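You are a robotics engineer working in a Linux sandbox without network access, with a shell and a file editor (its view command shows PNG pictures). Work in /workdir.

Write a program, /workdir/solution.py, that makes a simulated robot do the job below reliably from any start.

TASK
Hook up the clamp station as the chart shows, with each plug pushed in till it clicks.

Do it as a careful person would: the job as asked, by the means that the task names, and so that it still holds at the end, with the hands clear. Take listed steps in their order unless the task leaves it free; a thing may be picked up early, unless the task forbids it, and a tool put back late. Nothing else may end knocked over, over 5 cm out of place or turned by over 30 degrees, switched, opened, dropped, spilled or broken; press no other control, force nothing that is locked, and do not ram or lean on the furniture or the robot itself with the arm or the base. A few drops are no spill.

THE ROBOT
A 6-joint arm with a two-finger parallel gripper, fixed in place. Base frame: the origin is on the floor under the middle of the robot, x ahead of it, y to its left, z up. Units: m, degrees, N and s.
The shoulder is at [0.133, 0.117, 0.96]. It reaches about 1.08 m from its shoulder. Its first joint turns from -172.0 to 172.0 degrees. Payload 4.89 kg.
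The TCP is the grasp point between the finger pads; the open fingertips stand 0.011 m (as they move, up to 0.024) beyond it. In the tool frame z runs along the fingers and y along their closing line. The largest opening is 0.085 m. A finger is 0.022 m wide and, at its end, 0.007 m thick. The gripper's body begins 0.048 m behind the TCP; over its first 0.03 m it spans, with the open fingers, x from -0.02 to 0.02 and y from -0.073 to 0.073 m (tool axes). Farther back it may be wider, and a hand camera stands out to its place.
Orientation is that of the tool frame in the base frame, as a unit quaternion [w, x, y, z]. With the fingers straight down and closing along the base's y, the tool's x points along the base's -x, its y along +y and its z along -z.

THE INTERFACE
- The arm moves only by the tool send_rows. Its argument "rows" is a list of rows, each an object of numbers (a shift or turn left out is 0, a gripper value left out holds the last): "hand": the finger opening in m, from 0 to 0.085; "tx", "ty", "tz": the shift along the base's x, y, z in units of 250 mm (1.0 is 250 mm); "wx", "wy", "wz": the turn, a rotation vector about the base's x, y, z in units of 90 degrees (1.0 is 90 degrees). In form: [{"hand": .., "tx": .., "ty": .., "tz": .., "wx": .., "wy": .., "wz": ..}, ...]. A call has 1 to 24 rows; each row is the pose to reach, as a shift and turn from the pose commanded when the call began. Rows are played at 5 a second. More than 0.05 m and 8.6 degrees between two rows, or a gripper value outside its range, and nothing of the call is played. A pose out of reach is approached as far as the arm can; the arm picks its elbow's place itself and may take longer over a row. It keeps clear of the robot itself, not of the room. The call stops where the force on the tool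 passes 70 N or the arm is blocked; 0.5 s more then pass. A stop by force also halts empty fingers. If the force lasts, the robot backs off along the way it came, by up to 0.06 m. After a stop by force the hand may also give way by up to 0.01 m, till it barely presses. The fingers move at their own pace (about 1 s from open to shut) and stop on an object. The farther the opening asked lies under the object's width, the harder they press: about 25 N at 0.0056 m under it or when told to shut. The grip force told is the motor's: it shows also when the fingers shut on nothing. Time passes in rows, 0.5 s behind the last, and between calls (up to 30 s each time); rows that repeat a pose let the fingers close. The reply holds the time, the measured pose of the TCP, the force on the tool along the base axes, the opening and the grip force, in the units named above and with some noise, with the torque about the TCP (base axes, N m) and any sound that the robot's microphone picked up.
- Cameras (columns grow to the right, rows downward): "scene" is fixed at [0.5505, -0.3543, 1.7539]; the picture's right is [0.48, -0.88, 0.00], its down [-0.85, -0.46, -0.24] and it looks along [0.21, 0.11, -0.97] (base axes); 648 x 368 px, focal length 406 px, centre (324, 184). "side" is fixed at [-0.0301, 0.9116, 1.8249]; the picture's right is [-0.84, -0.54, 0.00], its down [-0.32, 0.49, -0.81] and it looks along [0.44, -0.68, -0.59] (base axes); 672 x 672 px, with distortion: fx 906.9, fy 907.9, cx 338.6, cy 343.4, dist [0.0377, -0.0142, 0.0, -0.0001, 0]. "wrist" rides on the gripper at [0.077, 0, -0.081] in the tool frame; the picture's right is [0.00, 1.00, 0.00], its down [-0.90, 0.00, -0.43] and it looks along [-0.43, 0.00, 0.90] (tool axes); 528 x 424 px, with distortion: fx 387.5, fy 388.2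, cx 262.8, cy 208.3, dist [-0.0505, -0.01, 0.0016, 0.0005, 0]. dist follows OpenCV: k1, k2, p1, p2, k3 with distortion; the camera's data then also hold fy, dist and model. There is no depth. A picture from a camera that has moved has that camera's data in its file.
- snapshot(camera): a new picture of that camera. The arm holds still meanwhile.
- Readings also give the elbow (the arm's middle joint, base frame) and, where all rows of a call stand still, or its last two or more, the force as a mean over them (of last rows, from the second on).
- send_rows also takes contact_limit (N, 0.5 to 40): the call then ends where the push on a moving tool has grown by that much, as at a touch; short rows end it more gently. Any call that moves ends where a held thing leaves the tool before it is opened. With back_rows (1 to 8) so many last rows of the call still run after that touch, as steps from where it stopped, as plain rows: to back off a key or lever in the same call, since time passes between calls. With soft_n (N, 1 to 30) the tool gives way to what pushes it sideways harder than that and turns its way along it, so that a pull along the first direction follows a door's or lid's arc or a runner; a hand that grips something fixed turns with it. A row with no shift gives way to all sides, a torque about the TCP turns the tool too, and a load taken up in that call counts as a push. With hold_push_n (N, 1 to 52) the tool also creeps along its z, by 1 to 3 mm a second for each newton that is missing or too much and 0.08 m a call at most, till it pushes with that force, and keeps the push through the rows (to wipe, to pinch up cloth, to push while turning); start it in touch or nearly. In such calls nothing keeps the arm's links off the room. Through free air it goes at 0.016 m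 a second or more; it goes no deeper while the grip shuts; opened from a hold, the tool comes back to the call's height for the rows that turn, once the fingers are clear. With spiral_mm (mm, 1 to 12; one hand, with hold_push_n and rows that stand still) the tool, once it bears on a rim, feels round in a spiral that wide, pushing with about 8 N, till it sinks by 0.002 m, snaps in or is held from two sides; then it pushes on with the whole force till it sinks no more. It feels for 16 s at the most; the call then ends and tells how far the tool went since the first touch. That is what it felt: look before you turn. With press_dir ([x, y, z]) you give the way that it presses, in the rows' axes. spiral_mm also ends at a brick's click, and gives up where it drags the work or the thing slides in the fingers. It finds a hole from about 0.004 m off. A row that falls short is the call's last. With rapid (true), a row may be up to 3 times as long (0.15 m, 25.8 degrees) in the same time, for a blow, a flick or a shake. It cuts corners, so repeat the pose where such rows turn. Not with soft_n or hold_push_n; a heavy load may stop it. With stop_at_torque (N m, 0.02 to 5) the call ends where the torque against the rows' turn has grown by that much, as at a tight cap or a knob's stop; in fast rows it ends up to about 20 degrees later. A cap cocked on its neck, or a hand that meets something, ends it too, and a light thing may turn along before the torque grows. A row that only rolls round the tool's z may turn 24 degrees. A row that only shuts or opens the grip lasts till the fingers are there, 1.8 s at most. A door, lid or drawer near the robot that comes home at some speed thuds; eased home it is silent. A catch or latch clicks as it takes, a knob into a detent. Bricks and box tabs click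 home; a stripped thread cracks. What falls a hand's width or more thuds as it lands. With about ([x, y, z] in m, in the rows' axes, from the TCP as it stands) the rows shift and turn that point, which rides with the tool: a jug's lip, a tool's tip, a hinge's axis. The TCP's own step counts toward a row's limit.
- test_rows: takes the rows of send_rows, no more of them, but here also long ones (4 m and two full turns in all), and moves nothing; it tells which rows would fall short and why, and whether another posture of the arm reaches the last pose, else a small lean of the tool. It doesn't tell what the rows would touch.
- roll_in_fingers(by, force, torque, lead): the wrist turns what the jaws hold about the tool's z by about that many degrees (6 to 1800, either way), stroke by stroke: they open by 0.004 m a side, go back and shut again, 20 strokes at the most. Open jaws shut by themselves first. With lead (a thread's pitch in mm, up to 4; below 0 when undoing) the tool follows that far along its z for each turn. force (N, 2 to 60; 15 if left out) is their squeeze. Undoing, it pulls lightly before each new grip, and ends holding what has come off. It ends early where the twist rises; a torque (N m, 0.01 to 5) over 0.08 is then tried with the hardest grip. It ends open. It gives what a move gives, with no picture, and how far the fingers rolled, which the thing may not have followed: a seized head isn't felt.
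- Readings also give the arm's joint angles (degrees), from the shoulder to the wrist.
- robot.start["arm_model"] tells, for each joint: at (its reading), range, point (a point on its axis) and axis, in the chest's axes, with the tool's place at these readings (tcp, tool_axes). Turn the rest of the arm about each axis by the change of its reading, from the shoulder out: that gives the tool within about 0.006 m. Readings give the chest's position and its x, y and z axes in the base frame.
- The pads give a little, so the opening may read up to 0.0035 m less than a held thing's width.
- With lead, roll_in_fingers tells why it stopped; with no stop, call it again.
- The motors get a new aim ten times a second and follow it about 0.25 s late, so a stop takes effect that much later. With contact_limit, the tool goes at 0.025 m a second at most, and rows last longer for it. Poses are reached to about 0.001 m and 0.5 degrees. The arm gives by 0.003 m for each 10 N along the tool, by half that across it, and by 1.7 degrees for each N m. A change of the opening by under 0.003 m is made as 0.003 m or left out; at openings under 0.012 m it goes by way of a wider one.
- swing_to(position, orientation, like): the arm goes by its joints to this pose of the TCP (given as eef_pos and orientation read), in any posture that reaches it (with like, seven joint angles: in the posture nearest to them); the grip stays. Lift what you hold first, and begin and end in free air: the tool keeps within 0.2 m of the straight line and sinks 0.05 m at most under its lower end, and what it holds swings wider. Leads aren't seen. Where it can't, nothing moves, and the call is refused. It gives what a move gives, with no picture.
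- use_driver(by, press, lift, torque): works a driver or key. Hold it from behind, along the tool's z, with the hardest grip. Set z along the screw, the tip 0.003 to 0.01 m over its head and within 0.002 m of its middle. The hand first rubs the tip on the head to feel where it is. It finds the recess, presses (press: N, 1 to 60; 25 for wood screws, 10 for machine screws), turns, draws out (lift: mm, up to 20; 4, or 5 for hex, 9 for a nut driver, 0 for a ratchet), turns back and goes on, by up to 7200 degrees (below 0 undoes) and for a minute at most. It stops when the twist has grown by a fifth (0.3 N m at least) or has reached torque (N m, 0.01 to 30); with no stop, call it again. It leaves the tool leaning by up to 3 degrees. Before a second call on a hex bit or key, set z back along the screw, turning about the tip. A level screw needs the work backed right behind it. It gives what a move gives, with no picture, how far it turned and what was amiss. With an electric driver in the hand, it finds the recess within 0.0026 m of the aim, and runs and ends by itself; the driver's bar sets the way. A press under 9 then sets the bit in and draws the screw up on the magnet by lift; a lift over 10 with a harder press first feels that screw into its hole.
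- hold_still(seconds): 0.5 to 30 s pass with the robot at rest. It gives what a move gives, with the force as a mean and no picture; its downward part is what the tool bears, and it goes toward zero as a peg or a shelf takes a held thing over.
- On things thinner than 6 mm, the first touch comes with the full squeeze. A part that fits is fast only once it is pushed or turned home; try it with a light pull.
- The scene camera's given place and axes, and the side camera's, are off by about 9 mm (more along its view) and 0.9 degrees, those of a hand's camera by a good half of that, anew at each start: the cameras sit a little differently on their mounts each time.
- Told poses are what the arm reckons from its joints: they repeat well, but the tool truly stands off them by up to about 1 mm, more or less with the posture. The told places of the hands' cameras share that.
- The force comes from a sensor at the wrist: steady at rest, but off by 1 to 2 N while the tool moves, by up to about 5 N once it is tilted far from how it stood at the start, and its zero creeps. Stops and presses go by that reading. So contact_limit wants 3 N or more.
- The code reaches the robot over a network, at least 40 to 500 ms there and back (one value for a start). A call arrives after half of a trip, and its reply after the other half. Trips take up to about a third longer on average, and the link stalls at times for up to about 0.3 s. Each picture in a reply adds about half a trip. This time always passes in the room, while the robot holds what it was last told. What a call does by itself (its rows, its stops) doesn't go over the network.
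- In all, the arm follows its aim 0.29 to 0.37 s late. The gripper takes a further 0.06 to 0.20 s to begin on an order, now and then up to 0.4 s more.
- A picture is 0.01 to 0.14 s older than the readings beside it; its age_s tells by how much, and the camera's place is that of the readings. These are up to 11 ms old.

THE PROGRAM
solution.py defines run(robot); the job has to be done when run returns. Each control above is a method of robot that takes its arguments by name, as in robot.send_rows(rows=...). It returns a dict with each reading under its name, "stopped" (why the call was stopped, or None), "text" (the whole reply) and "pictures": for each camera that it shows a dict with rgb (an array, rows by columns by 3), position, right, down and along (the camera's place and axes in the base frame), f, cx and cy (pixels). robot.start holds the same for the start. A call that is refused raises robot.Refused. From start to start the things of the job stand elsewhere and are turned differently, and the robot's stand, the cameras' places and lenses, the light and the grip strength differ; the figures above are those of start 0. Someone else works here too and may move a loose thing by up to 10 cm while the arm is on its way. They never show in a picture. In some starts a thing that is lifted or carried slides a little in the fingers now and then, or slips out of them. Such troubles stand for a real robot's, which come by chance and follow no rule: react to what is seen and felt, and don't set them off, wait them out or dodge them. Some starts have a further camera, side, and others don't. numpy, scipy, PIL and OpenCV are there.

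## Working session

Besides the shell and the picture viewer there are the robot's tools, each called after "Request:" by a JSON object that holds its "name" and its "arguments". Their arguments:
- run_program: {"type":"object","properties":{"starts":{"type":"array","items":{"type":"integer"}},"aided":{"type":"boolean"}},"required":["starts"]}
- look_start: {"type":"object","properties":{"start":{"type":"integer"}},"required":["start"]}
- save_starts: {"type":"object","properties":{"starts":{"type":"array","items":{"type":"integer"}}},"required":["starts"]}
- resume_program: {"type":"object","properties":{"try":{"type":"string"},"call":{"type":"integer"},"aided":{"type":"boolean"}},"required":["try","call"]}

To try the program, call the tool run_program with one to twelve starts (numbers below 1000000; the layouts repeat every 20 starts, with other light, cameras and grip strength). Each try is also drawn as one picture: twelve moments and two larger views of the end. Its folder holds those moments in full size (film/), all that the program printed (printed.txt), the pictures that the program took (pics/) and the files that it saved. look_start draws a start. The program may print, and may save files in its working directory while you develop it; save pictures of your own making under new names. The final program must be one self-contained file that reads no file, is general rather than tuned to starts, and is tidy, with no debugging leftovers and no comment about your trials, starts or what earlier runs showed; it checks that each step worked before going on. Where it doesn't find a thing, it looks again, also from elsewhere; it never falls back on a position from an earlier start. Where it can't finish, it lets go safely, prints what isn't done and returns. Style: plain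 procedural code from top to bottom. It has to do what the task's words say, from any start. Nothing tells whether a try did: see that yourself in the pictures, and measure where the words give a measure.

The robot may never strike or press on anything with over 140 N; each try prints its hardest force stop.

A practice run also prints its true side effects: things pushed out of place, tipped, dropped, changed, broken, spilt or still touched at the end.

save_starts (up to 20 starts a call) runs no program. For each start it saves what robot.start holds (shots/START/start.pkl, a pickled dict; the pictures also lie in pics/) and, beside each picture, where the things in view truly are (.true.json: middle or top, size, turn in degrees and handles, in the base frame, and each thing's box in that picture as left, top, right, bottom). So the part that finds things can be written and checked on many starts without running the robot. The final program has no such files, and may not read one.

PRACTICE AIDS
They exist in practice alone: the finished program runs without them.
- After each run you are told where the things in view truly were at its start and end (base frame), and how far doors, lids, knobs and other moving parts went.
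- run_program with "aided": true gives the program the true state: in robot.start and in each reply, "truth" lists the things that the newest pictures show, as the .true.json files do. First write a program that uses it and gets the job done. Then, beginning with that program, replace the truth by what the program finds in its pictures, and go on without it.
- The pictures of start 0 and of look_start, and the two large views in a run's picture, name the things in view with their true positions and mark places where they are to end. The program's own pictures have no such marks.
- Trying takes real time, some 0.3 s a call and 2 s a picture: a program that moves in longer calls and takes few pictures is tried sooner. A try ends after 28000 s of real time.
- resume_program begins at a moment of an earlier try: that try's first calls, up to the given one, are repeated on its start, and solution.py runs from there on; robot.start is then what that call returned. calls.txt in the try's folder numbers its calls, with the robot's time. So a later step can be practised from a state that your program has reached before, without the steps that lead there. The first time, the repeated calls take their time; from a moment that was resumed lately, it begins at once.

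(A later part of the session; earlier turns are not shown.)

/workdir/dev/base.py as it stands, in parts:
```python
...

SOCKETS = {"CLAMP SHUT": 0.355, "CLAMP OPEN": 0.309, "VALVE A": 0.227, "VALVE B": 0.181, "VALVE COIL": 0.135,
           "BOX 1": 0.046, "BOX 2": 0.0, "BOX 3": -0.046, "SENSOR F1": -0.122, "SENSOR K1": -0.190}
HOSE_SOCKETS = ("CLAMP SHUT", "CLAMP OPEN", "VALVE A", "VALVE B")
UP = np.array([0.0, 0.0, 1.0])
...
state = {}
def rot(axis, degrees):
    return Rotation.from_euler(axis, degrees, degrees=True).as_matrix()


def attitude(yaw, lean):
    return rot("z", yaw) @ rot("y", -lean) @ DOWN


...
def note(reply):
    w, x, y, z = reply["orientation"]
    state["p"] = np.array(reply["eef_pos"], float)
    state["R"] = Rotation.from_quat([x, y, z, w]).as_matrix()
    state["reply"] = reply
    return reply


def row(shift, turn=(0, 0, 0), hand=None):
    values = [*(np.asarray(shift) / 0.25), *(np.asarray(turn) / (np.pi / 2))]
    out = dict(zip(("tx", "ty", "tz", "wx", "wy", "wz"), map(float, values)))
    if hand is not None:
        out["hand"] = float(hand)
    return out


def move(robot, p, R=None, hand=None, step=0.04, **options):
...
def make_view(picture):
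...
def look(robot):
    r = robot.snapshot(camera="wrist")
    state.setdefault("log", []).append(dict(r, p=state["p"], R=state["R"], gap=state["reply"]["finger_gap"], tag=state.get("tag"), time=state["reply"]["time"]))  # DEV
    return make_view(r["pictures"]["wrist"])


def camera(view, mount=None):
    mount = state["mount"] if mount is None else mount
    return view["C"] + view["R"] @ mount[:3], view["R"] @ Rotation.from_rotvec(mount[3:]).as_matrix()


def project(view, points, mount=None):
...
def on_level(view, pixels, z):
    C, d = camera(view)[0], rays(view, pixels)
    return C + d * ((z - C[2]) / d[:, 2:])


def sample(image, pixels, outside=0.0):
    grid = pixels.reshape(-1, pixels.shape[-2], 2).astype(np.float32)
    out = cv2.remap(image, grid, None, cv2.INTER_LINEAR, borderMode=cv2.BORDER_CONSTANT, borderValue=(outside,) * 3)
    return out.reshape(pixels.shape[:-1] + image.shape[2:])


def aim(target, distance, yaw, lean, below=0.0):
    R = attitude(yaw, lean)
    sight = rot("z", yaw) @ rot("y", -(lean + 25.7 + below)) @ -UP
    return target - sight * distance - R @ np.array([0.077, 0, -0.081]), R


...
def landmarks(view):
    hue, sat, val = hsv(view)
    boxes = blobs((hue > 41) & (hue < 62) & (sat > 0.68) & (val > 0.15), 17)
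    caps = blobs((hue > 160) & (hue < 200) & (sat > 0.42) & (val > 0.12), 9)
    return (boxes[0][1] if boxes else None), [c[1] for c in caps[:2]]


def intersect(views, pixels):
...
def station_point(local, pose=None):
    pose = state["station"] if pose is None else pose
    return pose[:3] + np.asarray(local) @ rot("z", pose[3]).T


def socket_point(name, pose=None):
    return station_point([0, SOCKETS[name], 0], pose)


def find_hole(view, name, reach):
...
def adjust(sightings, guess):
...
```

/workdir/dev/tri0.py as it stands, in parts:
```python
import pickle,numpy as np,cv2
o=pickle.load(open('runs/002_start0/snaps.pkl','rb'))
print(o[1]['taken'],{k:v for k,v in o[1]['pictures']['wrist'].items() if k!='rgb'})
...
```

Request:
{"name": "run_program", "arguments": {"starts": [0,8,14,15], "aided": true}}

```text
start 0: the program ran to its end; ended at 34 s after 24 calls; force stops 0; side effects: none; picture: runs/004_start0/film.png
truly, at the start (base frame, m): blue hose middle [0.653, 0.159, 0.744]; blue plug middle [0.757, 0.137, 0.748], turned -122.0 degrees; blue plug middle [0.719, 0.076, 0.748], turned -121.0 degrees; red hose middle [0.615, -0.106, 0.744]; red plug middle [0.702, -0.043, 0.748], turned -74.0 degrees; red plug middle [0.722, -0.112, 0.748], turned -73.0 degrees; grey lead middle [0.699, -0.199, 0.744]; grey plug middle [0.8, -0.166, 0.748], turned -92.0 degrees; grey plug middle [0.797, -0.238, 0.748], turned -92.0 degrees; yellow lead middle [0.633, -0.348, 0.744]; yellow plug middle [0.73, -0.306, 0.748], turned -86.0 degrees; yellow plug middle [0.735, -0.378, 0.748], turned -86.0 degrees; green lead middle [0.655, -0.495, 0.744]; green plug middle [0.754, -0.459, 0.748], turned -90.0 degrees; green plug middle [0.754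, -0.531, 0.748], turned -90.0 degrees
truly, at the end (base frame, m): blue hose middle [0.653, 0.159, 0.744]; blue plug middle [0.757, 0.137, 0.748], turned -122.0 degrees; blue plug middle [0.719, 0.076, 0.748], turned -121.0 degrees; red hose middle [0.615, -0.106, 0.744]; red plug middle [0.702, -0.043, 0.748], turned -74.0 degrees; red plug middle [0.722, -0.112, 0.748], turned -73.0 degrees; grey lead middle [0.699, -0.199, 0.744]; grey plug middle [0.8, -0.166, 0.748], turned -92.0 degrees; grey plug middle [0.797, -0.238, 0.748], turned -92.0 degrees; yellow lead middle [0.633, -0.348, 0.744]; yellow plug middle [0.73, -0.306, 0.748], turned -86.0 degrees; yellow plug middle [0.735, -0.378, 0.748], turned -86.0 degrees; green lead middle [0.655, -0.495, 0.744]; green plug middle [0.754, -0.459, 0.748], turned -90.0 degrees; green plug middle [0.754, -0.531, 0.748], turned -90.0 degrees; station chart middle [1.085, -0.284, 0.873], turned -93.0 degrees
box [ 0.88066304 -0.27337193  0.79264745] [array([ 0.88058925, -0.46029834,  0.83      ]), array([ 0.87998472, -0.39313164,  0.83      ])]
[ 0.769  -0.2734  0.8988] [0.7695, -0.274, 0.8987] None
[ 0.7844 -0.3934  0.8861] [0.7844, -0.3934, 0.8857] None
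[ 0.7837 -0.3465  0.8988] [0.7837, -0.3464, 0.8994] None
[ 0.7919 -0.3645  0.9055] [0.7914, -0.3646, 0.9055] None
[ 0.8119 -0.2734  0.92  ] [0.8122, -0.2733, 0.9203] None
[ 0.7612 -0.1734  0.8656] [0.7613, -0.1736, 0.866] None
[ 0.7919 -0.0822  0.9055] [0.7913, -0.082, 0.9046] None
[ 0.7837 -0.1002  0.8988] [0.7846, -0.1009, 0.8991] None
[0.7844 0.0166 0.8861] [0.7838, 0.0173, 0.8858] None
[ 0.8119 -0.0034  0.92  ] [0.8114, -0.0035, 0.9201] None

start 8: the program ran to its end; ended at 25 s after 24 calls; force stops 0; side effects: none; picture: runs/004_start8/film.png
truly, at the start (base frame, m): blue hose middle [0.492, 0.055, 0.745]; blue plug middle [0.58, 0.116, 0.748], turned -75.0 degrees; blue plug middle [0.599, 0.038, 0.749], turned -79.0 degrees; red hose middle [0.582, 0.055, 0.744]; red plug middle [0.683, 0.09, 0.748], turned -91.0 degrees; red plug middle [0.682, 0.017, 0.748], turned -91.0 degrees; grey lead middle [0.544, -0.084, 0.744]; grey plug middle [0.64, -0.04, 0.748], turned -85.0 degrees; grey plug middle [0.646, -0.111, 0.748], turned -85.0 degrees; yellow lead middle [0.557, -0.217, 0.744]; yellow plug middle [0.653, -0.174, 0.748], turned -86.0 degrees; yellow plug middle [0.658, -0.246, 0.748], turned -86.0 degrees; green lead middle [0.585, -0.36, 0.744]; green plug middle [0.689, -0.344, 0.748], turned -102.0 degrees; green plug middle [0.675, -0.415, 0.748], turned -102.0 degrees
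truly, at the end (base frame, m): blue hose middle [0.492, 0.055, 0.745]; blue plug middle [0.58, 0.116, 0.748], turned -75.0 degrees; blue plug middle [0.599, 0.038, 0.749], turned -79.0 degrees; red hose middle [0.582, 0.055, 0.744]; red plug middle [0.683, 0.09, 0.748], turned -91.0 degrees; red plug middle [0.682, 0.017, 0.748], turned -91.0 degrees; grey lead middle [0.544, -0.084, 0.744]; grey plug middle [0.64, -0.04, 0.748], turned -85.0 degrees; grey plug middle [0.646, -0.111, 0.748], turned -85.0 degrees; yellow lead middle [0.557, -0.217, 0.744]; yellow plug middle [0.653, -0.174, 0.748], turned -86.0 degrees; yellow plug middle [0.658, -0.246, 0.748], turned -86.0 degrees; green lead middle [0.585, -0.36, 0.744]; green plug middle [0.689, -0.344, 0.748], turned -102.0 degrees; green plug middle [0.675, -0.415, 0.748], turned -102.0 degrees; station chart middle [0.977, -0.155, 0.873], turned -92.0 degrees
box [ 0.77605724 -0.17687477  0.78561503] [array([ 0.77509801, -0.36502456,  0.83      ]), array([ 0.77471438, -0.2988504 ,  0.83      ])]
[ 0.6644 -0.1769  0.8918] [0.6644, -0.1769, 0.8917] None
[ 0.6798 -0.2969  0.8791] [0.6796, -0.2972, 0.8797] None
[ 0.6791 -0.25    0.8918] [0.6795, -0.2498, 0.8914] None
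[ 0.6873 -0.268   0.8985] [0.6869, -0.2676, 0.8985] None
[ 0.7073 -0.1769  0.913 ] [0.7075, -0.1768, 0.913] None
[ 0.6566 -0.0769  0.8586] [0.6567, -0.077, 0.8589] None
[0.6873 0.0143 0.8985] [0.6867, 0.014, 0.8987] None
[ 0.6791 -0.0037  0.8918] [0.6793, -0.0036, 0.8915] None
[0.6798 0.1131 0.8791] [0.6798, 0.1132, 0.8791] None
[0.7073 0.0931 0.913 ] [0.7073, 0.0929, 0.9127] None

start 14: the program ran to its end; ended at 26 s after 24 calls; force stops 0; side effects: none; picture: runs/004_start14/film.png
truly, at the start (base frame, m): blue hose middle [0.73, 0.244, 0.744]; blue plug middle [0.836, 0.234, 0.748], turned -115.0 degrees; blue plug middle [0.805, 0.168, 0.748], turned -115.0 degrees; red hose middle [0.708, 0.037, 0.744]; red plug middle [0.793, 0.102, 0.748], turned -72.0 degrees; red plug middle [0.815, 0.034, 0.748], turned -72.0 degrees; grey lead middle [0.708, -0.122, 0.744]; grey plug middle [0.803, -0.078, 0.748], turned -85.0 degrees; grey plug middle [0.81, -0.149, 0.748], turned -85.0 degrees; yellow lead middle [0.721, -0.217, 0.744]; yellow plug middle [0.825, -0.194, 0.748], turned -97.0 degrees; yellow plug middle [0.815, -0.265, 0.748], turned -97.0 degrees; green lead middle [0.641, -0.337, 0.743]; green plug middle [0.745, -0.32, 0.748], turned -100.0 degrees; green plug middle [0.732, -0.39, 0.748], turned -100.0 degrees
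truly, at the end (base frame, m): blue hose middle [0.73, 0.244, 0.744]; blue plug middle [0.836, 0.234, 0.748], turned -115.0 degrees; blue plug middle [0.805, 0.168, 0.748], turned -115.0 degrees; red hose middle [0.708, 0.037, 0.744]; red plug middle [0.793, 0.102, 0.748], turned -72.0 degrees; red plug middle [0.815, 0.034, 0.748], turned -72.0 degrees; grey lead middle [0.708, -0.122, 0.744]; grey plug middle [0.803, -0.078, 0.748], turned -85.0 degrees; grey plug middle [0.81, -0.149, 0.748], turned -85.0 degrees; yellow lead middle [0.721, -0.217, 0.744]; yellow plug middle [0.825, -0.194, 0.748], turned -97.0 degrees; yellow plug middle [0.815, -0.265, 0.748], turned -97.0 degrees; green lead middle [0.641, -0.337, 0.743]; green plug middle [0.745, -0.32, 0.748], turned -100.0 degrees; green plug middle [0.732, -0.39, 0.748], turned -100.0 degrees
box [ 0.92482093 -0.1763094   0.78526233] [array([ 0.91254722, -0.29009047,  0.83      ]), array([ 0.91191951, -0.35210514,  0.83      ])]
[ 0.8131 -0.1763  0.8914] [0.813, -0.1754, 0.8911] None
[ 0.8286 -0.2963  0.8787] [0.8288, -0.2971, 0.8788] None
[ 0.8279 -0.2494  0.8914] [0.8278, -0.2492, 0.8921] None
[ 0.8361 -0.2674  0.8981] [0.8365, -0.2678, 0.8976] None
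[ 0.8561 -0.1763  0.9126] [0.8561, -0.1763, 0.9125] None
[ 0.8054 -0.0763  0.8582] [0.8054, -0.0755, 0.8582] None
[0.8361 0.0148 0.8981] [0.836, 0.0142, 0.8981] None
[ 0.8279 -0.0032  0.8914] [0.8284, -0.0033, 0.8911] None
[0.8286 0.1137 0.8787] [0.8281, 0.1136, 0.8791] None
[0.8561 0.0937 0.9126] [0.8561, 0.0939, 0.9128] None

start 15: the program ran to its end; ended at 31 s after 24 calls; force stops 0; side effects: none; picture: runs/004_start15/film.png
truly, at the start (base frame, m): blue hose middle [0.468, 0.224, 0.744]; blue plug middle [0.574, 0.226, 0.748], turned -109.0 degrees; blue plug middle [0.551, 0.158, 0.748], turned -109.0 degrees; red hose middle [0.426, 0.054, 0.743]; red plug middle [0.533, 0.056, 0.748], turned -109.0 degrees; red plug middle [0.51, -0.012, 0.748], turned -108.0 degrees; grey lead middle [0.503, -0.063, 0.744]; grey plug middle [0.605, -0.024, 0.748], turned -94.0 degrees; grey plug middle [0.6, -0.096, 0.748], turned -93.0 degrees; yellow lead middle [0.49, -0.18, 0.744]; yellow plug middle [0.595, -0.173, 0.748], turned -106.0 degrees; yellow plug middle [0.575, -0.243, 0.748], turned -106.0 degrees; green lead middle [0.485, -0.378, 0.744]; green plug middle [0.579, -0.329, 0.748], turned -83.0 degrees; green plug middle [0.588, -0.4, 0.748], turned -82.0 degrees
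truly, at the end (base frame, m): blue hose middle [0.468, 0.224, 0.744]; blue plug middle [0.574, 0.226, 0.748], turned -109.0 degrees; blue plug middle [0.551, 0.158, 0.748], turned -109.0 degrees; red hose middle [0.426, 0.054, 0.743]; red plug middle [0.533, 0.056, 0.748], turned -109.0 degrees; red plug middle [0.51, -0.012, 0.748], turned -108.0 degrees; grey lead middle [0.503, -0.063, 0.744]; grey plug middle [0.605, -0.024, 0.748], turned -94.0 degrees; grey plug middle [0.6, -0.096, 0.748], turned -93.0 degrees; yellow lead middle [0.49, -0.18, 0.744]; yellow plug middle [0.595, -0.173, 0.748], turned -106.0 degrees; yellow plug middle [0.575, -0.243, 0.748], turned -106.0 degrees; green lead middle [0.485, -0.378, 0.744]; green plug middle [0.579, -0.329, 0.748], turned -83.0 degrees; green plug middle [0.588, -0.4, 0.748], turned -82.0 degrees; station chart middle [0.964, -0.076, 0.873], turned -102.0 degrees
box [ 0.72242035 -0.1798313   0.79050822] [array([ 0.72435876, -0.29987396,  0.83      ]), array([ 0.72363364, -0.3654162 ,  0.83      ])]
[ 0.6107 -0.1798  0.8967] [0.6106, -0.1797, 0.8967] None
[ 0.6262 -0.2998  0.884 ] [0.6265, -0.3003, 0.884] None
[ 0.6255 -0.253   0.8967] [0.6253, -0.2528, 0.8972] None
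[ 0.6337 -0.271   0.9033] [0.6336, -0.2712, 0.9031] None
[ 0.6537 -0.1798  0.9179] [0.6535, -0.1789, 0.9177] None
[ 0.603  -0.0798  0.8635] [0.6033, -0.0806, 0.864] None
[0.6337 0.0113 0.9033] [0.6338, 0.0117, 0.903] None
[ 0.6255 -0.0067  0.8967] [0.6259, -0.0071, 0.8969] None
[0.6262 0.1102 0.884 ] [0.6262, 0.1104, 0.8837] None
[0.6537 0.0902 0.9179] [0.6532, 0.0903, 0.9181] None
```

```bash
cd /workdir; cat > dev/ba.py <<'EOF'
import sys,pickle; sys.path.insert(0,'dev')
from base import *
np.set_printoptions(suppress=True,precision=2,linewidth=200)
for s in [0,8,14,15]:
    L=pickle.load(open(f'runs/004_start{s}/snaps.pkl','rb'))
    state.clear(); state['mount']=np.zeros(6)
    V=[make_view(r['pictures']['wrist']) for r in L]
    c=intersect(V[:2],[landmarks(v)[0] for v in V[:2]])
    guess=c+[-0.04,0,0]; guess=np.r_[guess,0]; state['station']=guess.copy()
    sg=[]
    for v in V[2:]:
        sg+=[(v,n,p) for n in SOCKETS for p in [find_hole(v,n,0.012)] if p is not None]
        e=adjust(sg,guess)
    sg=[(v,n,p) for v in V[1:] for n in SOCKETS for p in [find_hole(v,n,0.005)] if p is not None]
    e=adjust(sg,guess)
    print(s,len(sg),'err',np.median(e).round(2),e.max().round(2),'mount',state['mount'][:3]*1000,np.degrees(state['mount'][3:]),'st',state['station']*[1000,1000,1000,1],'box',(c-state['station'][:3])*1000)
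    names=list(SOCKETS)
    def res(x):
        return np.concatenate([project(v,socket_point(n,x[6:10])+x[10:].reshape(-1,3)[names.index(n)],x[:6])-p for v,n,p in sg]+[x[10:]/0.01])
    f=least_squares(res,np.r_[state['mount'],state['station'],np.zeros(30)],loss='soft_l1',x_scale=[.001]*9+[.1]+[.001]*30)
    e=np.linalg.norm(f.fun[:2*len(sg)].reshape(-1,2),axis=1)
    print('   free',np.median(e).round(2),e.max().round(2),f.x[:3]*1000,np.degrees(f.x[3:6]),f.x[6:10]*[1000,1000,1000,1]);print(f.x[10:].reshape(-1,3).T*1000)
    if s==8:
        ims=[]
        for v in V:
            im=np.clip(v['rgb'],0,255).astype(np.uint8)[:,:,::-1].copy()
            for w,n,p in sg:
                if w is v: cv2.circle(im,tuple(np.round(p).astype(int)),2,(0,0,255),-1)
            ims.append(im)
        cv2.imwrite('v/a.png',cv2.resize(np.vstack([np.hstack(ims[i*4:i*4+4]) for i in range(3)]),None,fx=.8,fy=.8,interpolation=cv2.INTER_AREA))
EOF
time python3 dev/ba.py
```

```text
0 52 err 1.06 9.8 mount [-4.26  1.26  1.64] [ 0.69  0.11 -0.05] st [ 835.35 -273.94  792.58    0.05] box [45.31  0.57  0.07]
   free 0.19 0.76 [-4.93  1.74  2.7 ] [ 0.8   0.2  -0.03] [ 835.15 -274.16  792.92    0.  ]
[[ 0.06  0.01 -0.02 -0.02  0.06  0.03 -0.22 -0.04  0.04  0.1 ]
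 [-1.98 -2.05 -0.05 -0.07 -1.08 -0.23 -0.28 -0.23  1.74  4.58]
 [-0.08 -0.06 -0.03 -0.09 -0.13 -0.04  0.21  0.16  0.09 -0.04]]
8 50 err 0.85 9.18 mount [ 3.02 -0.09  3.87] [-0.03 -0.16  0.35] st [ 735.44 -175.14  792.55   -0.05] box [40.62 -1.73 -6.93]
   free 0.23 0.76 [ 2.58 -0.04  4.56] [ 0.04 -0.09  0.39] [ 735.1  -175.17  792.7    -0.01]
[[-0.26 -0.03  0.06  0.03  0.13  0.19  0.16  0.06 -0.03 -0.31]
 [-2.66 -2.44 -0.12 -0.07 -1.05 -0.06 -0.12 -0.14  2.    5.09]
 [ 0.77  0.37  0.11  0.02 -0.12 -0.28 -0.3  -0.14 -0.2  -0.21]]
14 52 err 0.94 10.46 mount [ -3.49   2.47 -10.72] [ 0.05  0.18 -0.47] st [ 883.4  -175.26  791.35   -0.01] box [41.42 -1.05 -6.09]
   free 0.23 0.65 [-4.62  2.91 -9.68] [ 0.14  0.35 -0.46] [ 883.07 -175.58  791.67   -0.07]
[[-0.09 -0.07 -0.04  0.07 -0.02  0.16 -0.02  0.18  0.2  -0.38]
 [-2.23 -2.22 -0.18 -0.21 -1.2  -0.08 -0.17 -0.16  1.8   5.11]
 [-0.13 -0.03  0.02 -0.03 -0.   -0.16 -0.03 -0.12 -0.06  0.55]]
15 51 err 0.89 9.76 mount [ 4.06 -2.26  1.36] [-0.35  0.07 -0.  ] st [ 684.8  -174.02  792.41    0.08] box [37.62 -5.81 -1.91]
   free 0.17 0.43 [ 3.09 -1.97  2.33] [-0.3   0.22  0.  ] [ 684.57 -174.25  792.65    0.03]
[[ 0.05  0.08 -0.    0.03 -0.08 -0.27 -0.11  0.19  0.11  0.  ]
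 [-1.94 -2.02 -0.1  -0.18 -1.15 -0.24 -0.19 -0.19  1.72  4.67]
 [-0.09 -0.06 -0.03 -0.05  0.12  0.14  0.06 -0.11 -0.01  0.02]]
real	0m8.952s
user	0m11.032s
sys	0m0.140s
```

View /workdir/v/a.png

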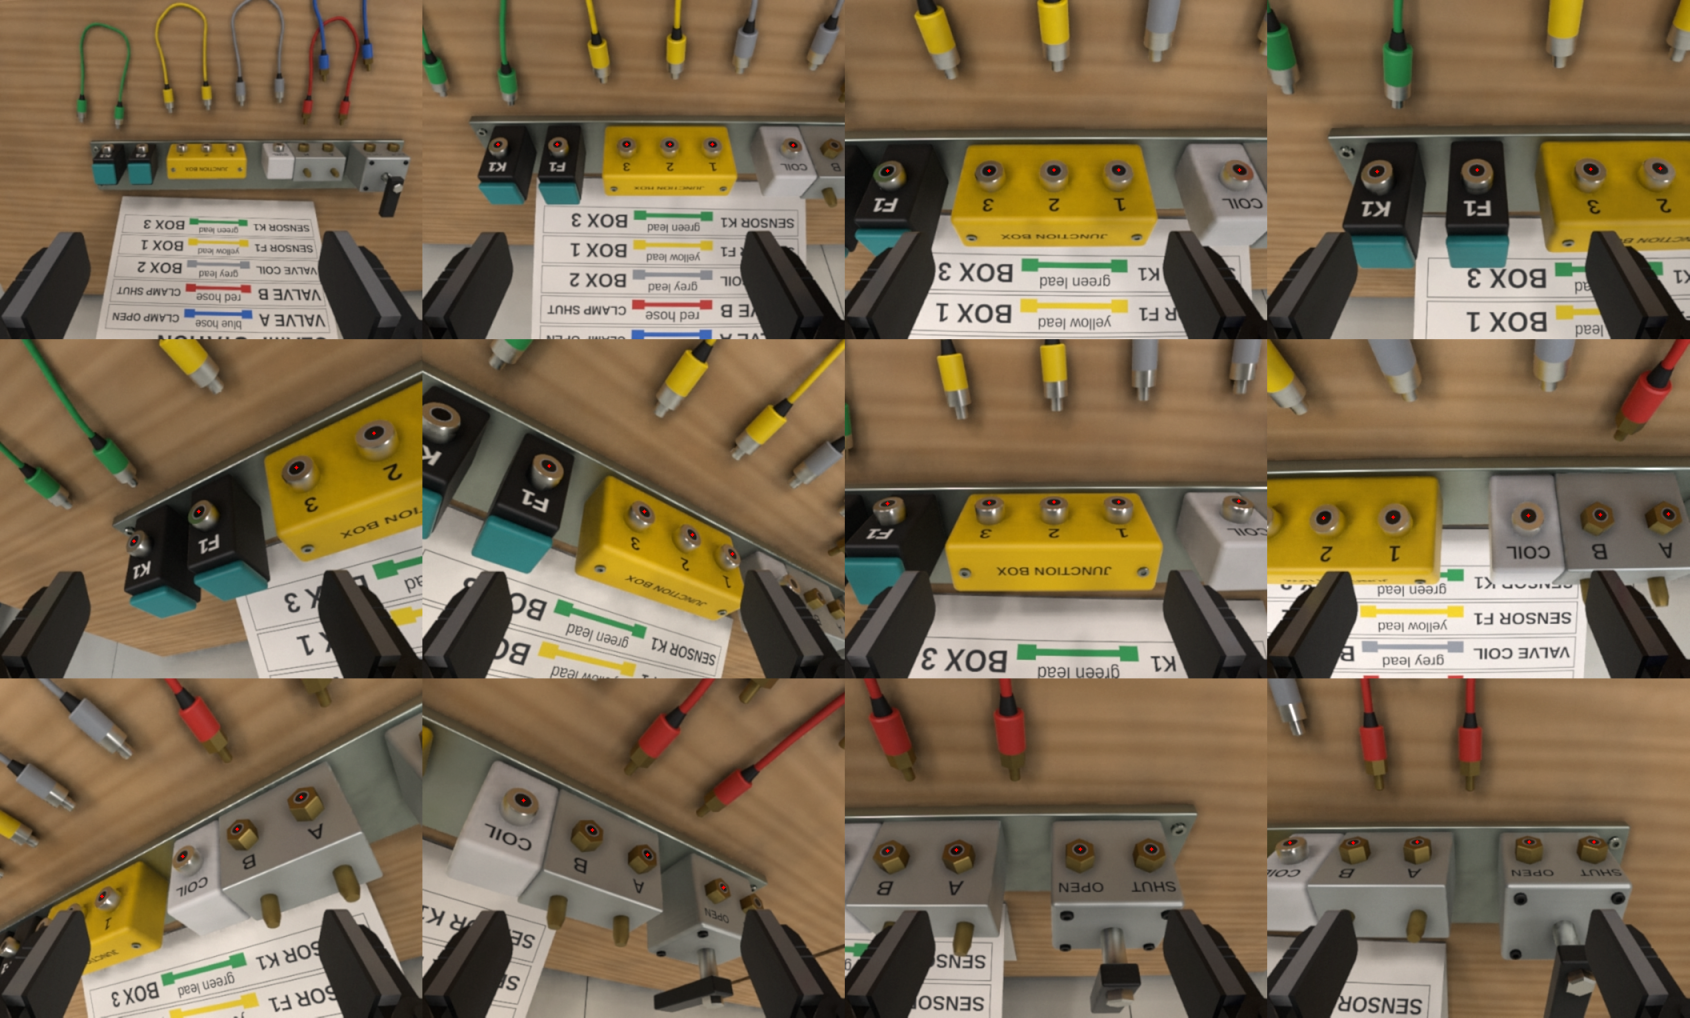

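```bash
cd /workdir; python3 - <<'EOF'
s=open('dev/base.py').read()
s=s.replace('"CLAMP SHUT": 0.355, "CLAMP OPEN": 0.309, "VALVE A": 0.227, "VALVE B": 0.181, "VALVE COIL": 0.135','"CLAMP SHUT": 0.353, "CLAMP OPEN": 0.307, "VALVE A": 0.227, "VALVE B": 0.181, "VALVE COIL": 0.134').replace('"SENSOR F1": -0.122, "SENSOR K1": -0.190','"SENSOR F1": -0.120, "SENSOR K1": -0.185')
open('dev/base.py','w').write(s)
EOF
cat > dev/rect.py <<'EOF'
import sys,pickle; sys.path.insert(0,'dev')
from base import *
np.set_printoptions(suppress=True,precision=2,linewidth=200)
L=pickle.load(open(f'runs/004_start0/snaps.pkl','rb'))
state.clear(); state['mount']=np.zeros(6)
V=[make_view(r['pictures']['wrist']) for r in L]
c=intersect(V[:2],[landmarks(v)[0] for v in V[:2]])
guess=np.r_[c+[-0.04,0,0],0]; state['station']=guess.copy()
sg=[]
for v in V[2:]:
    sg+=[(v,n,p) for n in SOCKETS for p in [find_hole(v,n,0.012)] if p is not None]
    e=adjust(sg,guess)
print(np.median(e),e.max(),state['mount'],state['station'])
L2=pickle.load(open(f'runs/002_start0/snaps.pkl','rb'))
V2=[make_view(r['pictures']['wrist']) for r in L2]
rows=[]
for vi,c,yaw in [(3,[0.719,0.076],-31),(5,[0.73,-0.306],4),(10,[0.722,-0.112],17),(4,[0.8,-0.166],-2)]:
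    a,b=np.meshgrid(np.arange(-400,400)*1e-4,np.arange(-130,130)*1e-4)
    P=np.r_[c,0.7485]+np.stack([a,b,0*a],-1)@rot('z',yaw).T
    im=np.clip(sample(V2[vi]['rgb'],project(V2[vi],P))*1.3,0,255).astype(np.uint8)[:,:,::-1].copy()
    for k in range(-40,40):
        x=400+10*k; cv2.line(im,(x,0),(x,18 if k%5==0 else 8),(255,255,255),1)
        if k%10==0: cv2.putText(im,str(k),(x-10,34),0,.5,(255,255,255)); 
    for k in range(-13,13):
        y=130+10*k; cv2.line(im,(0,y),(18 if k%5==0 else 8,y),(255,255,255),1)
    print((camera(V2[vi])[0]-np.r_[c,0.7485])@rot('z',yaw))
    rows.append(im)
cv2.imwrite('v/a.png',np.vstack([np.hstack(rows[:2]),np.hstack(rows[2:])]))
EOF
python3 dev/rect.py
```

```text
0.3098369032706477 0.7880981952159327 [-0.    0.    0.    0.01  0.   -0.  ] [ 0.84 -0.27  0.79  0.01]
[ 0.03 -0.07  0.19]
[-0.03  0.    0.19]
[-0.09  0.03  0.19]
[-0.09  0.01  0.19]
```

View /workdir/v/a.png

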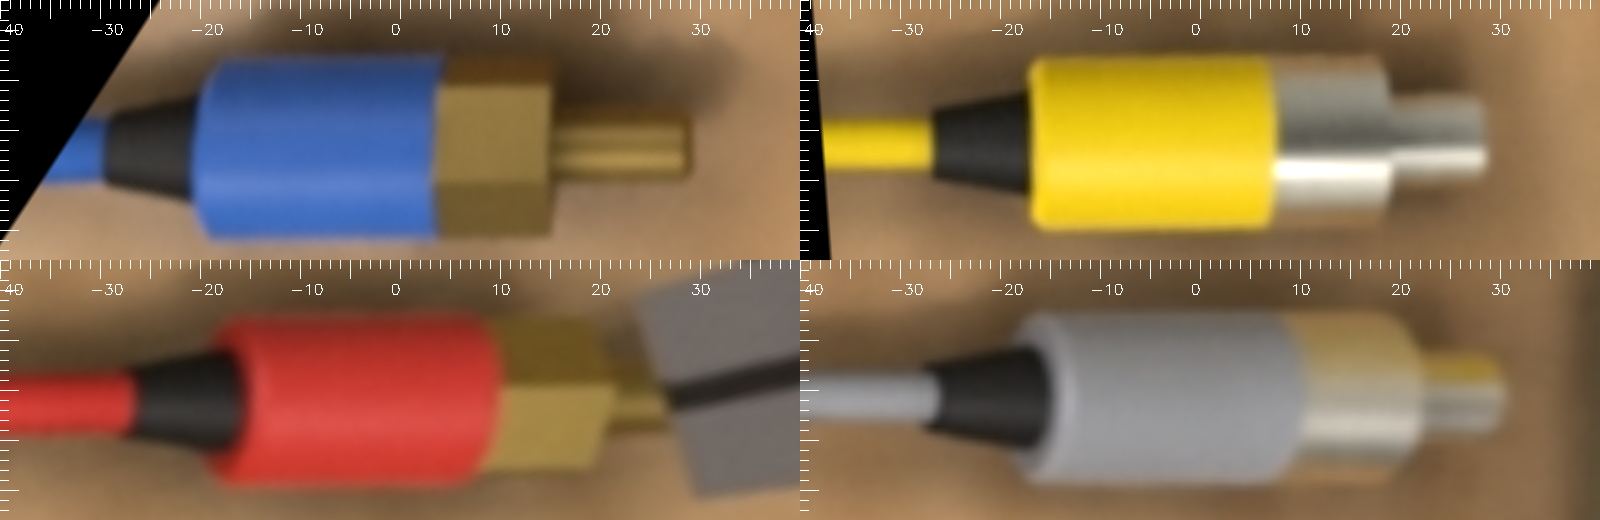

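```bash
cd /workdir; cat >> dev/base.py <<'EOF'


def survey(robot):
    state["mount"] = np.zeros(6)
    move(robot, [0.6, -0.17, 1.25], attitude(0, 0), hand=0.085)
    v1 = look(robot)
    box, caps = landmarks(v1)
    c = on_level(v1, box, 0.8)[0]
    move(robot, *aim(c + [0, -0.04, 0], 0.36, 0, 30))
    v2 = look(robot)
    box2, caps2 = landmarks(v2)
    c = intersect([v1, v2], [box, box2])
    guess = np.array([c[0] - 0.041, c[1], c[2] + 0.003, 0])
    state["station"] = guess.copy()
    sightings = []
    for y, d, yaw, lean in [(0, 0.24, 0, 25), (-0.12, 0.24, -35, 25), (-0.05, 0.24, 35, 20), (0.0, 0.24, 0, 5), (0.1, 0.22, 0, 40), (0.15, 0.24, -35, 20), (0.22, 0.24, 35, 25), (0.27, 0.24, 0, 5)]:
        move(robot, *aim(station_point([0, y, 0]), d, yaw, lean))
        v = look(robot)
        sightings += [(v, n, p) for n in SOCKETS for p in [find_hole(v, n, 0.012)] if p is not None]
        e = adjust(sightings, guess)
    print("survey", len(e), np.median(e).round(2), e.max().round(2), state["mount"].round(4), state["station"].round(4))
EOF
cat > dev/exp_mech.py <<'EOF'

CHART = [("blue","VALVE A","CLAMP OPEN"),("red","VALVE B","CLAMP SHUT"),("grey","VALVE COIL","BOX 2"),("yellow","SENSOR F1","BOX 1"),("green","SENSOR K1","BOX 3")]
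def brief(r):
    t=r['text'].split('\n')
    return ' | '.join(l for l in t if not l.startswith(('chest','elbow','joint','orient')))
def truth(robot,colour):
    T=robot.snapshot(camera='scene')['truth']
    return [t for t in T if t['name']==colour+' plug']
def run(robot):
    import pickle
    state.clear(); note(robot.start)
    survey(robot)
    lean=15
    try:
      for colour,s1,s2 in CHART[:2]:
        for sock in sorted([s1,s2],key=lambda n:-SOCKETS[n]):
            move(robot,station_point([-0.2,0.2,0.25]),attitude(0,0))
            look(robot)
            P=[t for t in state['log'][-1]['truth'] if t['name']==colour+' plug' and t['centre'][2]<0.78]
            print(colour,sock,P)
            t=max(P,key=lambda t:t['centre'][1])
            yaw=t['yaw']+90; a=rot('z',yaw)[:,0]
            c=np.array(t['centre'])-a*0.0075; c[2]=0.7485
            R=attitude(yaw,lean); d=0.024-(0.007-0.011*np.sin(np.radians(lean)))/np.cos(np.radians(lean))
            g=c-R[:,2]*d
            move(robot,g+UP*0.06,R,hand=0.036); look(robot)
            r=move(robot,g,R,step=0.015); print('down',brief(r)); look(robot)
            r=note(robot.send_rows(rows=[row([0,0,0],hand=0.0)]*2)); print('grip',brief(r)); look(robot)
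            r=move(robot,g+UP*0.05,R,step=0.015); print('lift',brief(r)); look(robot)
            R=attitude(state['station'][3],lean); ax=rot('z',state['station'][3])[:,0]
            pre=socket_point(sock)-ax*(0.0365+0.006)-R[:,2]*d
            move(robot,pre-ax*0.02,R,step=0.02); look(robot)
            r=move(robot,pre,R,step=0.01); print('pre',pre.round(4),brief(r)); look(robot)
            print([t for t in state['log'][-1]['truth'] if t['name']==colour+' plug'])
            r=note(robot.send_rows(rows=[row([0,0,0])]*10,hold_push_n=22,spiral_mm=4,press_dir=[float(x) for x in ax])); print('push',brief(r)); print(list(r)); look(robot)
            r=note(robot.send_rows(rows=[row([0,0,0],hand=0.028)]*2)); print('open',brief(r)); look(robot)
            print([t for t in state['log'][-1]['truth'] if t['name']==colour+' plug'])
            r=move(robot,state['p']+UP*0.07-ax*0.01); look(robot)
    finally:
        pickle.dump(state['log'],open('snaps.pkl','wb'))
EOF
cat dev/base.py dev/exp_mech.py > solution.py
```

```text
(no output)
```

Request:
{"name": "run_program", "arguments": {"starts": [0], "aided": true}}

```text
start 0: the program ran to its end; ended at 143 s after 100 calls; force stops 3, the hardest at 81 N; side effects: none; picture: runs/005_start0/film.png
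truly, at the start (base frame, m): blue hose middle [0.653, 0.159, 0.744]; blue plug middle [0.757, 0.137, 0.748], turned -122.0 degrees; blue plug middle [0.719, 0.076, 0.748], turned -121.0 degrees; red hose middle [0.615, -0.106, 0.744]; red plug middle [0.702, -0.043, 0.748], turned -74.0 degrees; red plug middle [0.722, -0.112, 0.748], turned -73.0 degrees; grey lead middle [0.699, -0.199, 0.744]; grey plug middle [0.8, -0.166, 0.748], turned -92.0 degrees; grey plug middle [0.797, -0.238, 0.748], turned -92.0 degrees; yellow lead middle [0.633, -0.348, 0.744]; yellow plug middle [0.73, -0.306, 0.748], turned -86.0 degrees; yellow plug middle [0.735, -0.378, 0.748], turned -86.0 degrees; green lead middle [0.655, -0.495, 0.744]; green plug middle [0.754, -0.459, 0.748], turned -90.0 degrees; green plug middle [0.754, -0.531, 0.748], turned -90.0 degrees
truly, at the end (base frame, m): blue hose middle [0.733, 0.02, 0.783]; blue plug middle [0.816, 0.031, 0.792], turned -88.0 degrees; blue plug middle [0.815, -0.049, 0.792], turned -89.0 degrees; red hose middle [0.707, 0.002, 0.751]; red plug middle [0.794, 0.084, 0.75], turned -68.0 degrees; red plug middle [0.814, -0.031, 0.748], turned -83.0 degrees; grey lead middle [0.699, -0.199, 0.744]; grey plug middle [0.8, -0.166, 0.748], turned -92.0 degrees; grey plug middle [0.797, -0.238, 0.748], turned -92.0 degrees; yellow lead middle [0.633, -0.348, 0.744]; yellow plug middle [0.73, -0.306, 0.748], turned -86.0 degrees; yellow plug middle [0.735, -0.378, 0.748], turned -86.0 degrees; green lead middle [0.655, -0.495, 0.744]; green plug middle [0.754, -0.459, 0.748], turned -90.0 degrees; green plug middle [0.754, -0.531, 0.748], turned -90.0 degrees; station chart middle [1.085, -0.284, 0.873], turned -93.0 degrees
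 contact_force: [0.1, 0.7, 1.0] | torque: [-0.06, 0.01, -0.04] | finger_gap: 0.036 | grasp_force: 0.1 | stops so far: 1, the hardest at 70 N | stopped in row 5: the force on the tool passed its limit at 70 N (the readings are from after the stop); the commanded pose is now the measured one
grip time: 123.7 | eef_pos: [0.7715, 0.045, 0.7802] | contact_force: [-2.1, -1.4, 0.2] | mean force: [-1.39, -0.82, 0.49] | torque: [-0.08, -0.09, -0.09] | finger_gap: 0.0168 | grasp_force: 25.3 | stops so far: 1, the hardest at 70 N
lift time: 126.1 | eef_pos: [0.7704, 0.0454, 0.8092] | contact_force: [-5.9, -4.3, -15.0] | torque: [0.05, 0.36, -0.14] | finger_gap: 0.0164 | grasp_force: 25.1 | stops so far: 1, the hardest at 70 N
pre [ 0.7879 -0.0932  0.812 ] time: 133.2 | eef_pos: [0.7713, -0.0032, 0.797] | contact_force: [-3.3, 39.3, -4.2] | torque: [0.07, 0.14, 0.51] | finger_gap: 0.0096 | grasp_force: 24.3 | stops so far: 3, the hardest at 81 N | stopped in row 7: the force on the tool passed its limit at 81 N (the readings are from after the stop); the commanded pose is now the measured one
[{'name': 'red plug', 'centre': [0.795, 0.053, 0.751], 'size': [0.017, 0.017, 0.058], 'yaw': -68.0, 'tilt': 79, 'foot_top_z': [0.735, 0.767]}, {'name': 'red plug', 'centre': [0.815, -0.036, 0.748], 'size': [0.017, 0.017, 0.058], 'yaw': -70.0, 'tilt': 90, 'foot_top_z': [0.738, 0.759]}]
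push time: 136.1 | eef_pos: [0.7704, 0.0136, 0.7962] | contact_force: [-13.6, 7.1, 0.3] | mean force: [-10.84, 18.15, -1.39] | torque: [-0.1, 0.12, 0.14] | finger_gap: 0.0048 | grasp_force: 24.7 | the tool went since the first touch: [-0.0007, 0.0147, -0.0005] | stops so far: 3, the hardest at 81 N
['stopped', 'text', 'time', 'eef_pos', 'orientation', 'contact_force', 'mean force', 'torque', 'finger_gap', 'grasp_force', 'joint angles', 'elbow', "joints allow a turn about the tool's z of", 'the tool went since the first touch', 'chest position', 'chest axes', 'stops so far', 'truth', 'pictures']
open time: 139.8 | eef_pos: [0.7669, 0.0168, 0.7955] | contact_force: [0.9, 1.1, 0.0] | mean force: [-0.33, 2.11, 0.06] | torque: [-0.11, 0.09, -0.03] | finger_gap: 0.028 | grasp_force: 0.0 | stops so far: 3, the hardest at 81 N
[{'name': 'red plug', 'centre': [0.794, 0.083, 0.75], 'size': [0.017, 0.017, 0.058], 'yaw': -67.0, 'tilt': 83, 'foot_top_z': [0.737, 0.764]}, {'name': 'red plug', 'centre': [0.814, -0.031, 0.748], 'size': [0.017, 0.017, 0.058], 'yaw': -83.0, 'tilt': 90, 'foot_top_z': [0.738, 0.758]}]
```

```bash
cd /workdir; cut -c1-420 runs/005_start0/printed.txt | sed "s/'size': \[[^]]*\], //g; s/'foot_top_z': \[[^]]*\]//g" | head -28; cat > dev/mont.py <<'EOF'
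import sys,pickle,cv2,numpy as np
# usage: mont.py run idx,idx,... [cols] [scale]
L=pickle.load(open(f'runs/{sys.argv[1]}/snaps.pkl','rb'))
if isinstance(L,dict): L=L['log']
idx=[]
for t in sys.argv[2].split(','):
    if ':' in t: a,b=t.split(':'); idx+=range(int(a),min(len(L),int(b)))
    else: idx.append(int(t))
cols=int(sys.argv[3]) if len(sys.argv)>3 else 4; sc=float(sys.argv[4]) if len(sys.argv)>4 else .75
ims=[]
for i in idx:
    im=L[i]['pictures']['wrist']['rgb'][:,:,::-1].copy(); cv2.putText(im,f"{i} {L[i].get('tag') or ''}",(5,22),0,0.7,(0,255,255),2); ims.append(im)
while len(ims)%cols: ims.append(ims[0]*0)
cv2.imwrite('v/a.png',cv2.resize(np.vstack([np.hstack(ims[i:i+cols]) for i in range(0,len(ims),cols)]),None,fx=sc,fy=sc,interpolation=cv2.INTER_AREA))
EOF
python3 dev/mont.py 005_start0 10:20,20,25,29,30,31,33 4 .75
```

```text
survey 38 0.37 0.84 [-0.0039  0.0014  0.0029  0.0112  0.0003 -0.001 ] [ 0.8355 -0.2742  0.793   0.0071]
blue CLAMP OPEN [{'name': 'blue plug', 'centre': [0.757, 0.137, 0.748], 'yaw': -122.0, 'tilt': 90, }, {'name': 'blue plug', 'centre': [0.719, 0.076, 0.748], 'yaw': -121.0, 'tilt': 90, }]
down time: 37.5 | eef_pos: [0.7464, 0.1435, 0.7673] | contact_force: [-0.4, 0.4, -0.1] | torque: [-0.03, -0.08, -0.01] | finger_gap: 0.0356 | grasp_force: 0.1
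grip time: 40.0 | eef_pos: [0.7464, 0.1434, 0.7674] | contact_force: [-0.3, 0.4, -0.2] | mean force: [-0.31, 0.31, -0.17] | torque: [-0.06, -0.06, -0.02] | finger_gap: 0.0168 | grasp_force: 24.2
lift time: 42.5 | eef_pos: [0.7467, 0.1433, 0.8176] | contact_force: [-0.5, 0.1, -1.1] | torque: [-0.02, -0.13, -0.01] | finger_gap: 0.0168 | grasp_force: 25.3
pre [0.7878 0.0328 0.812 ] time: 47.5 | eef_pos: [0.7877, 0.0328, 0.8124] | contact_force: [-0.1, 0.9, -0.1] | torque: [-0.11, -0.03, -0.04] | finger_gap: 0.0168 | grasp_force: 24.6
[{'name': 'blue plug', 'centre': [0.8, 0.033, 0.794], 'yaw': -90.0, 'tilt': 90, }, {'name': 'blue plug', 'centre': [0.796, 0.006, 0.749], 'yaw': -72.0, 'tilt': 90, }]
push time: 53.3 | eef_pos: [0.8094, 0.0319, 0.8122] | contact_force: [-2.8, 1.0, -0.7] | mean force: [-7.27, 0.33, 0.22] | torque: [-0.05, 0.02, -0.02] | finger_gap: 0.0168 | grasp_force: 24.4 | the tool went since the first touch: [0.0135, -0.0001, 0.0008] | heard: snap | stopped in row 10: it sank and bears again, or is held from two sides; the commanded pose is now the measured one
['stopped', 'text', 'time', 'eef_pos', 'orientation', 'contact_force', 'mean force', 'torque', 'finger_gap', 'grasp_force', 'joint angles', 'elbow', "joints allow a turn about the tool's z of", 'the tool went since the first touch', 'chest position', 'chest axes', 'heard', 'stopped in row 10', 'truth', 'pictures']
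open time: 55.6 | eef_pos: [0.8094, 0.0319, 0.8122] | contact_force: [-0.1, 0.6, -0.1] | mean force: [-0.33, 0.69, -0.31] | torque: [-0.09, -0.03, -0.03] | finger_gap: 0.028 | grasp_force: 0.0
[{'name': 'blue plug', 'centre': [0.82, 0.032, 0.792], 'yaw': -90.0, 'tilt': 90, }, {'name': 'blue plug', 'centre': [0.812, -0.022, 0.749], 'yaw': -88.0, 'tilt': 90, }]
blue VALVE A [{'name': 'blue plug', 'centre': [0.812, -0.022, 0.749], 'yaw': -88.0, 'tilt': 90, }]
down time: 66.4 | eef_pos: [0.8, -0.0229, 0.7697] | contact_force: [-0.5, -0.2, 4.0] | torque: [0.07, 0.0, 0.01] | finger_gap: 0.036 | grasp_force: 0.0
grip time: 68.9 | eef_pos: [0.7999, -0.0228, 0.7681] | contact_force: [0.2, 0.5, 0.4] | mean force: [0.02, 0.45, 1.29] | torque: [-0.06, 0.02, -0.02] | finger_gap: 0.0164 | grasp_force: 24.9
lift time: 71.4 | eef_pos: [0.7987, -0.0221, 0.8171] | contact_force: [0.3, 0.7, -0.1] | torque: [-0.1, 0.02, -0.04] | finger_gap: 0.0164 | grasp_force: 24.5
pre [ 0.7879 -0.0472  0.812 ] time: 75.8 | eef_pos: [0.7876, -0.0465, 0.8116] | contact_force: [-0.3, 0.7, -0.2] | torque: [-0.1, -0.09, -0.04] | finger_gap: 0.0164 | grasp_force: 25.0
[{'name': 'blue plug', 'centre': [0.82, 0.032, 0.791], 'yaw': -91.0, 'tilt': 92, }, {'name': 'blue plug', 'centre': [0.8, -0.047, 0.792], 'yaw': -90.0, 'tilt': 90, }]
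push time: 82.2 | eef_pos: [0.8091, -0.0476, 0.8136] | contact_force: [-2.0, -0.3, -0.4] | mean force: [-6.76, -0.07, 0.2] | torque: [-0.11, -0.07, -0.04] | finger_gap: 0.0164 | grasp_force: 24.8 | the tool went since the first touch: [0.0112, 0.0001, 0.0017] | heard: snap | stopped in row 10: it sank and bears again, or is held from two sides; the commanded pose is now the measured one
['stopped', 'text', 'time', 'eef_pos', 'orientation', 'contact_force', 'mean force', 'torque', 'finger_gap', 'grasp_force', 'joint angles', 'elbow', "joints allow a turn about the tool's z of", 'the tool went since the first touch', 'chest position', 'chest axes', 'heard', 'stopped in row 10', 'truth', 'pictures']
open time: 84.3 | eef_pos: [0.8091, -0.0477, 0.8136] | contact_force: [-0.1, 0.7, 0.0] | mean force: [-0.23, 0.54, -0.16] | torque: [-0.1, -0.03, -0.03] | finger_gap: 0.0284 | grasp_force: 0.0
[{'name': 'blue plug', 'centre': [0.82, 0.032, 0.791], 'yaw': -90.0, 'tilt': 92, }, {'name': 'blue plug', 'centre': [0.82, -0.048, 0.792], 'yaw': -90.0, 'tilt': 89, }]
red CLAMP SHUT [{'name': 'red plug', 'centre': [0.702, -0.045, 0.749], 'yaw': -75.0, 'tilt': 90, }, {'name': 'red plug', 'centre': [0.722, -0.112, 0.748], 'yaw': -73.0, 'tilt': 90, }]
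down time: 94.7 | eef_pos: [0.6902, -0.049, 0.7679] | contact_force: [2.3, 0.7, 0.8] | torque: [-0.09, 0.08, -0.04] | finger_gap: 0.0364 | grasp_force: 0.1
grip time: 97.0 | eef_pos: [0.6902, -0.049, 0.7678] | contact_force: [1.3, 1.2, 0.6] | mean force: [1.6, 1.05, 0.75] | torque: [-0.14, 0.06, -0.05] | finger_gap: 0.0168 | grasp_force: 25.0
lift time: 99.5 | eef_pos: [0.6891, -0.0478, 0.8175] | contact_force: [0.9, 0.9, -1.4] | torque: [-0.1, 0.02, -0.07] | finger_gap: 0.0168 | grasp_force: 24.6
pre [0.7878 0.0788 0.812 ] time: 105.1 | eef_pos: [0.7856, 0.0754, 0.8106] | contact_force: [-9.1, -44.9, -5.5] | torque: [-0.18, 0.07, -0.82] | finger_gap: 0.0168 | grasp_force: 24.4
[{'name': 'red plug', 'centre': [0.798, 0.075, 0.792], 'yaw': -90.0, 'tilt': 92, }, {'name': 'red plug', 'centre': [0.742, -0.076, 0.749], 'yaw': -133.0, 'tilt': 90, }]
push time: 107.8 | eef_pos: [0.7895, 0.0622, 0.8108] | contact_force: [-3.5, -8.3, -0.9] | mean force: [-5.58, -20.67, -2.43] | torque: [-0.14, 0.09, -0.24] | finger_gap: 0.0168 | grasp_force: 25.0 | the tool went since the first touch: [0.0038, -0.0137, 0.0]
```

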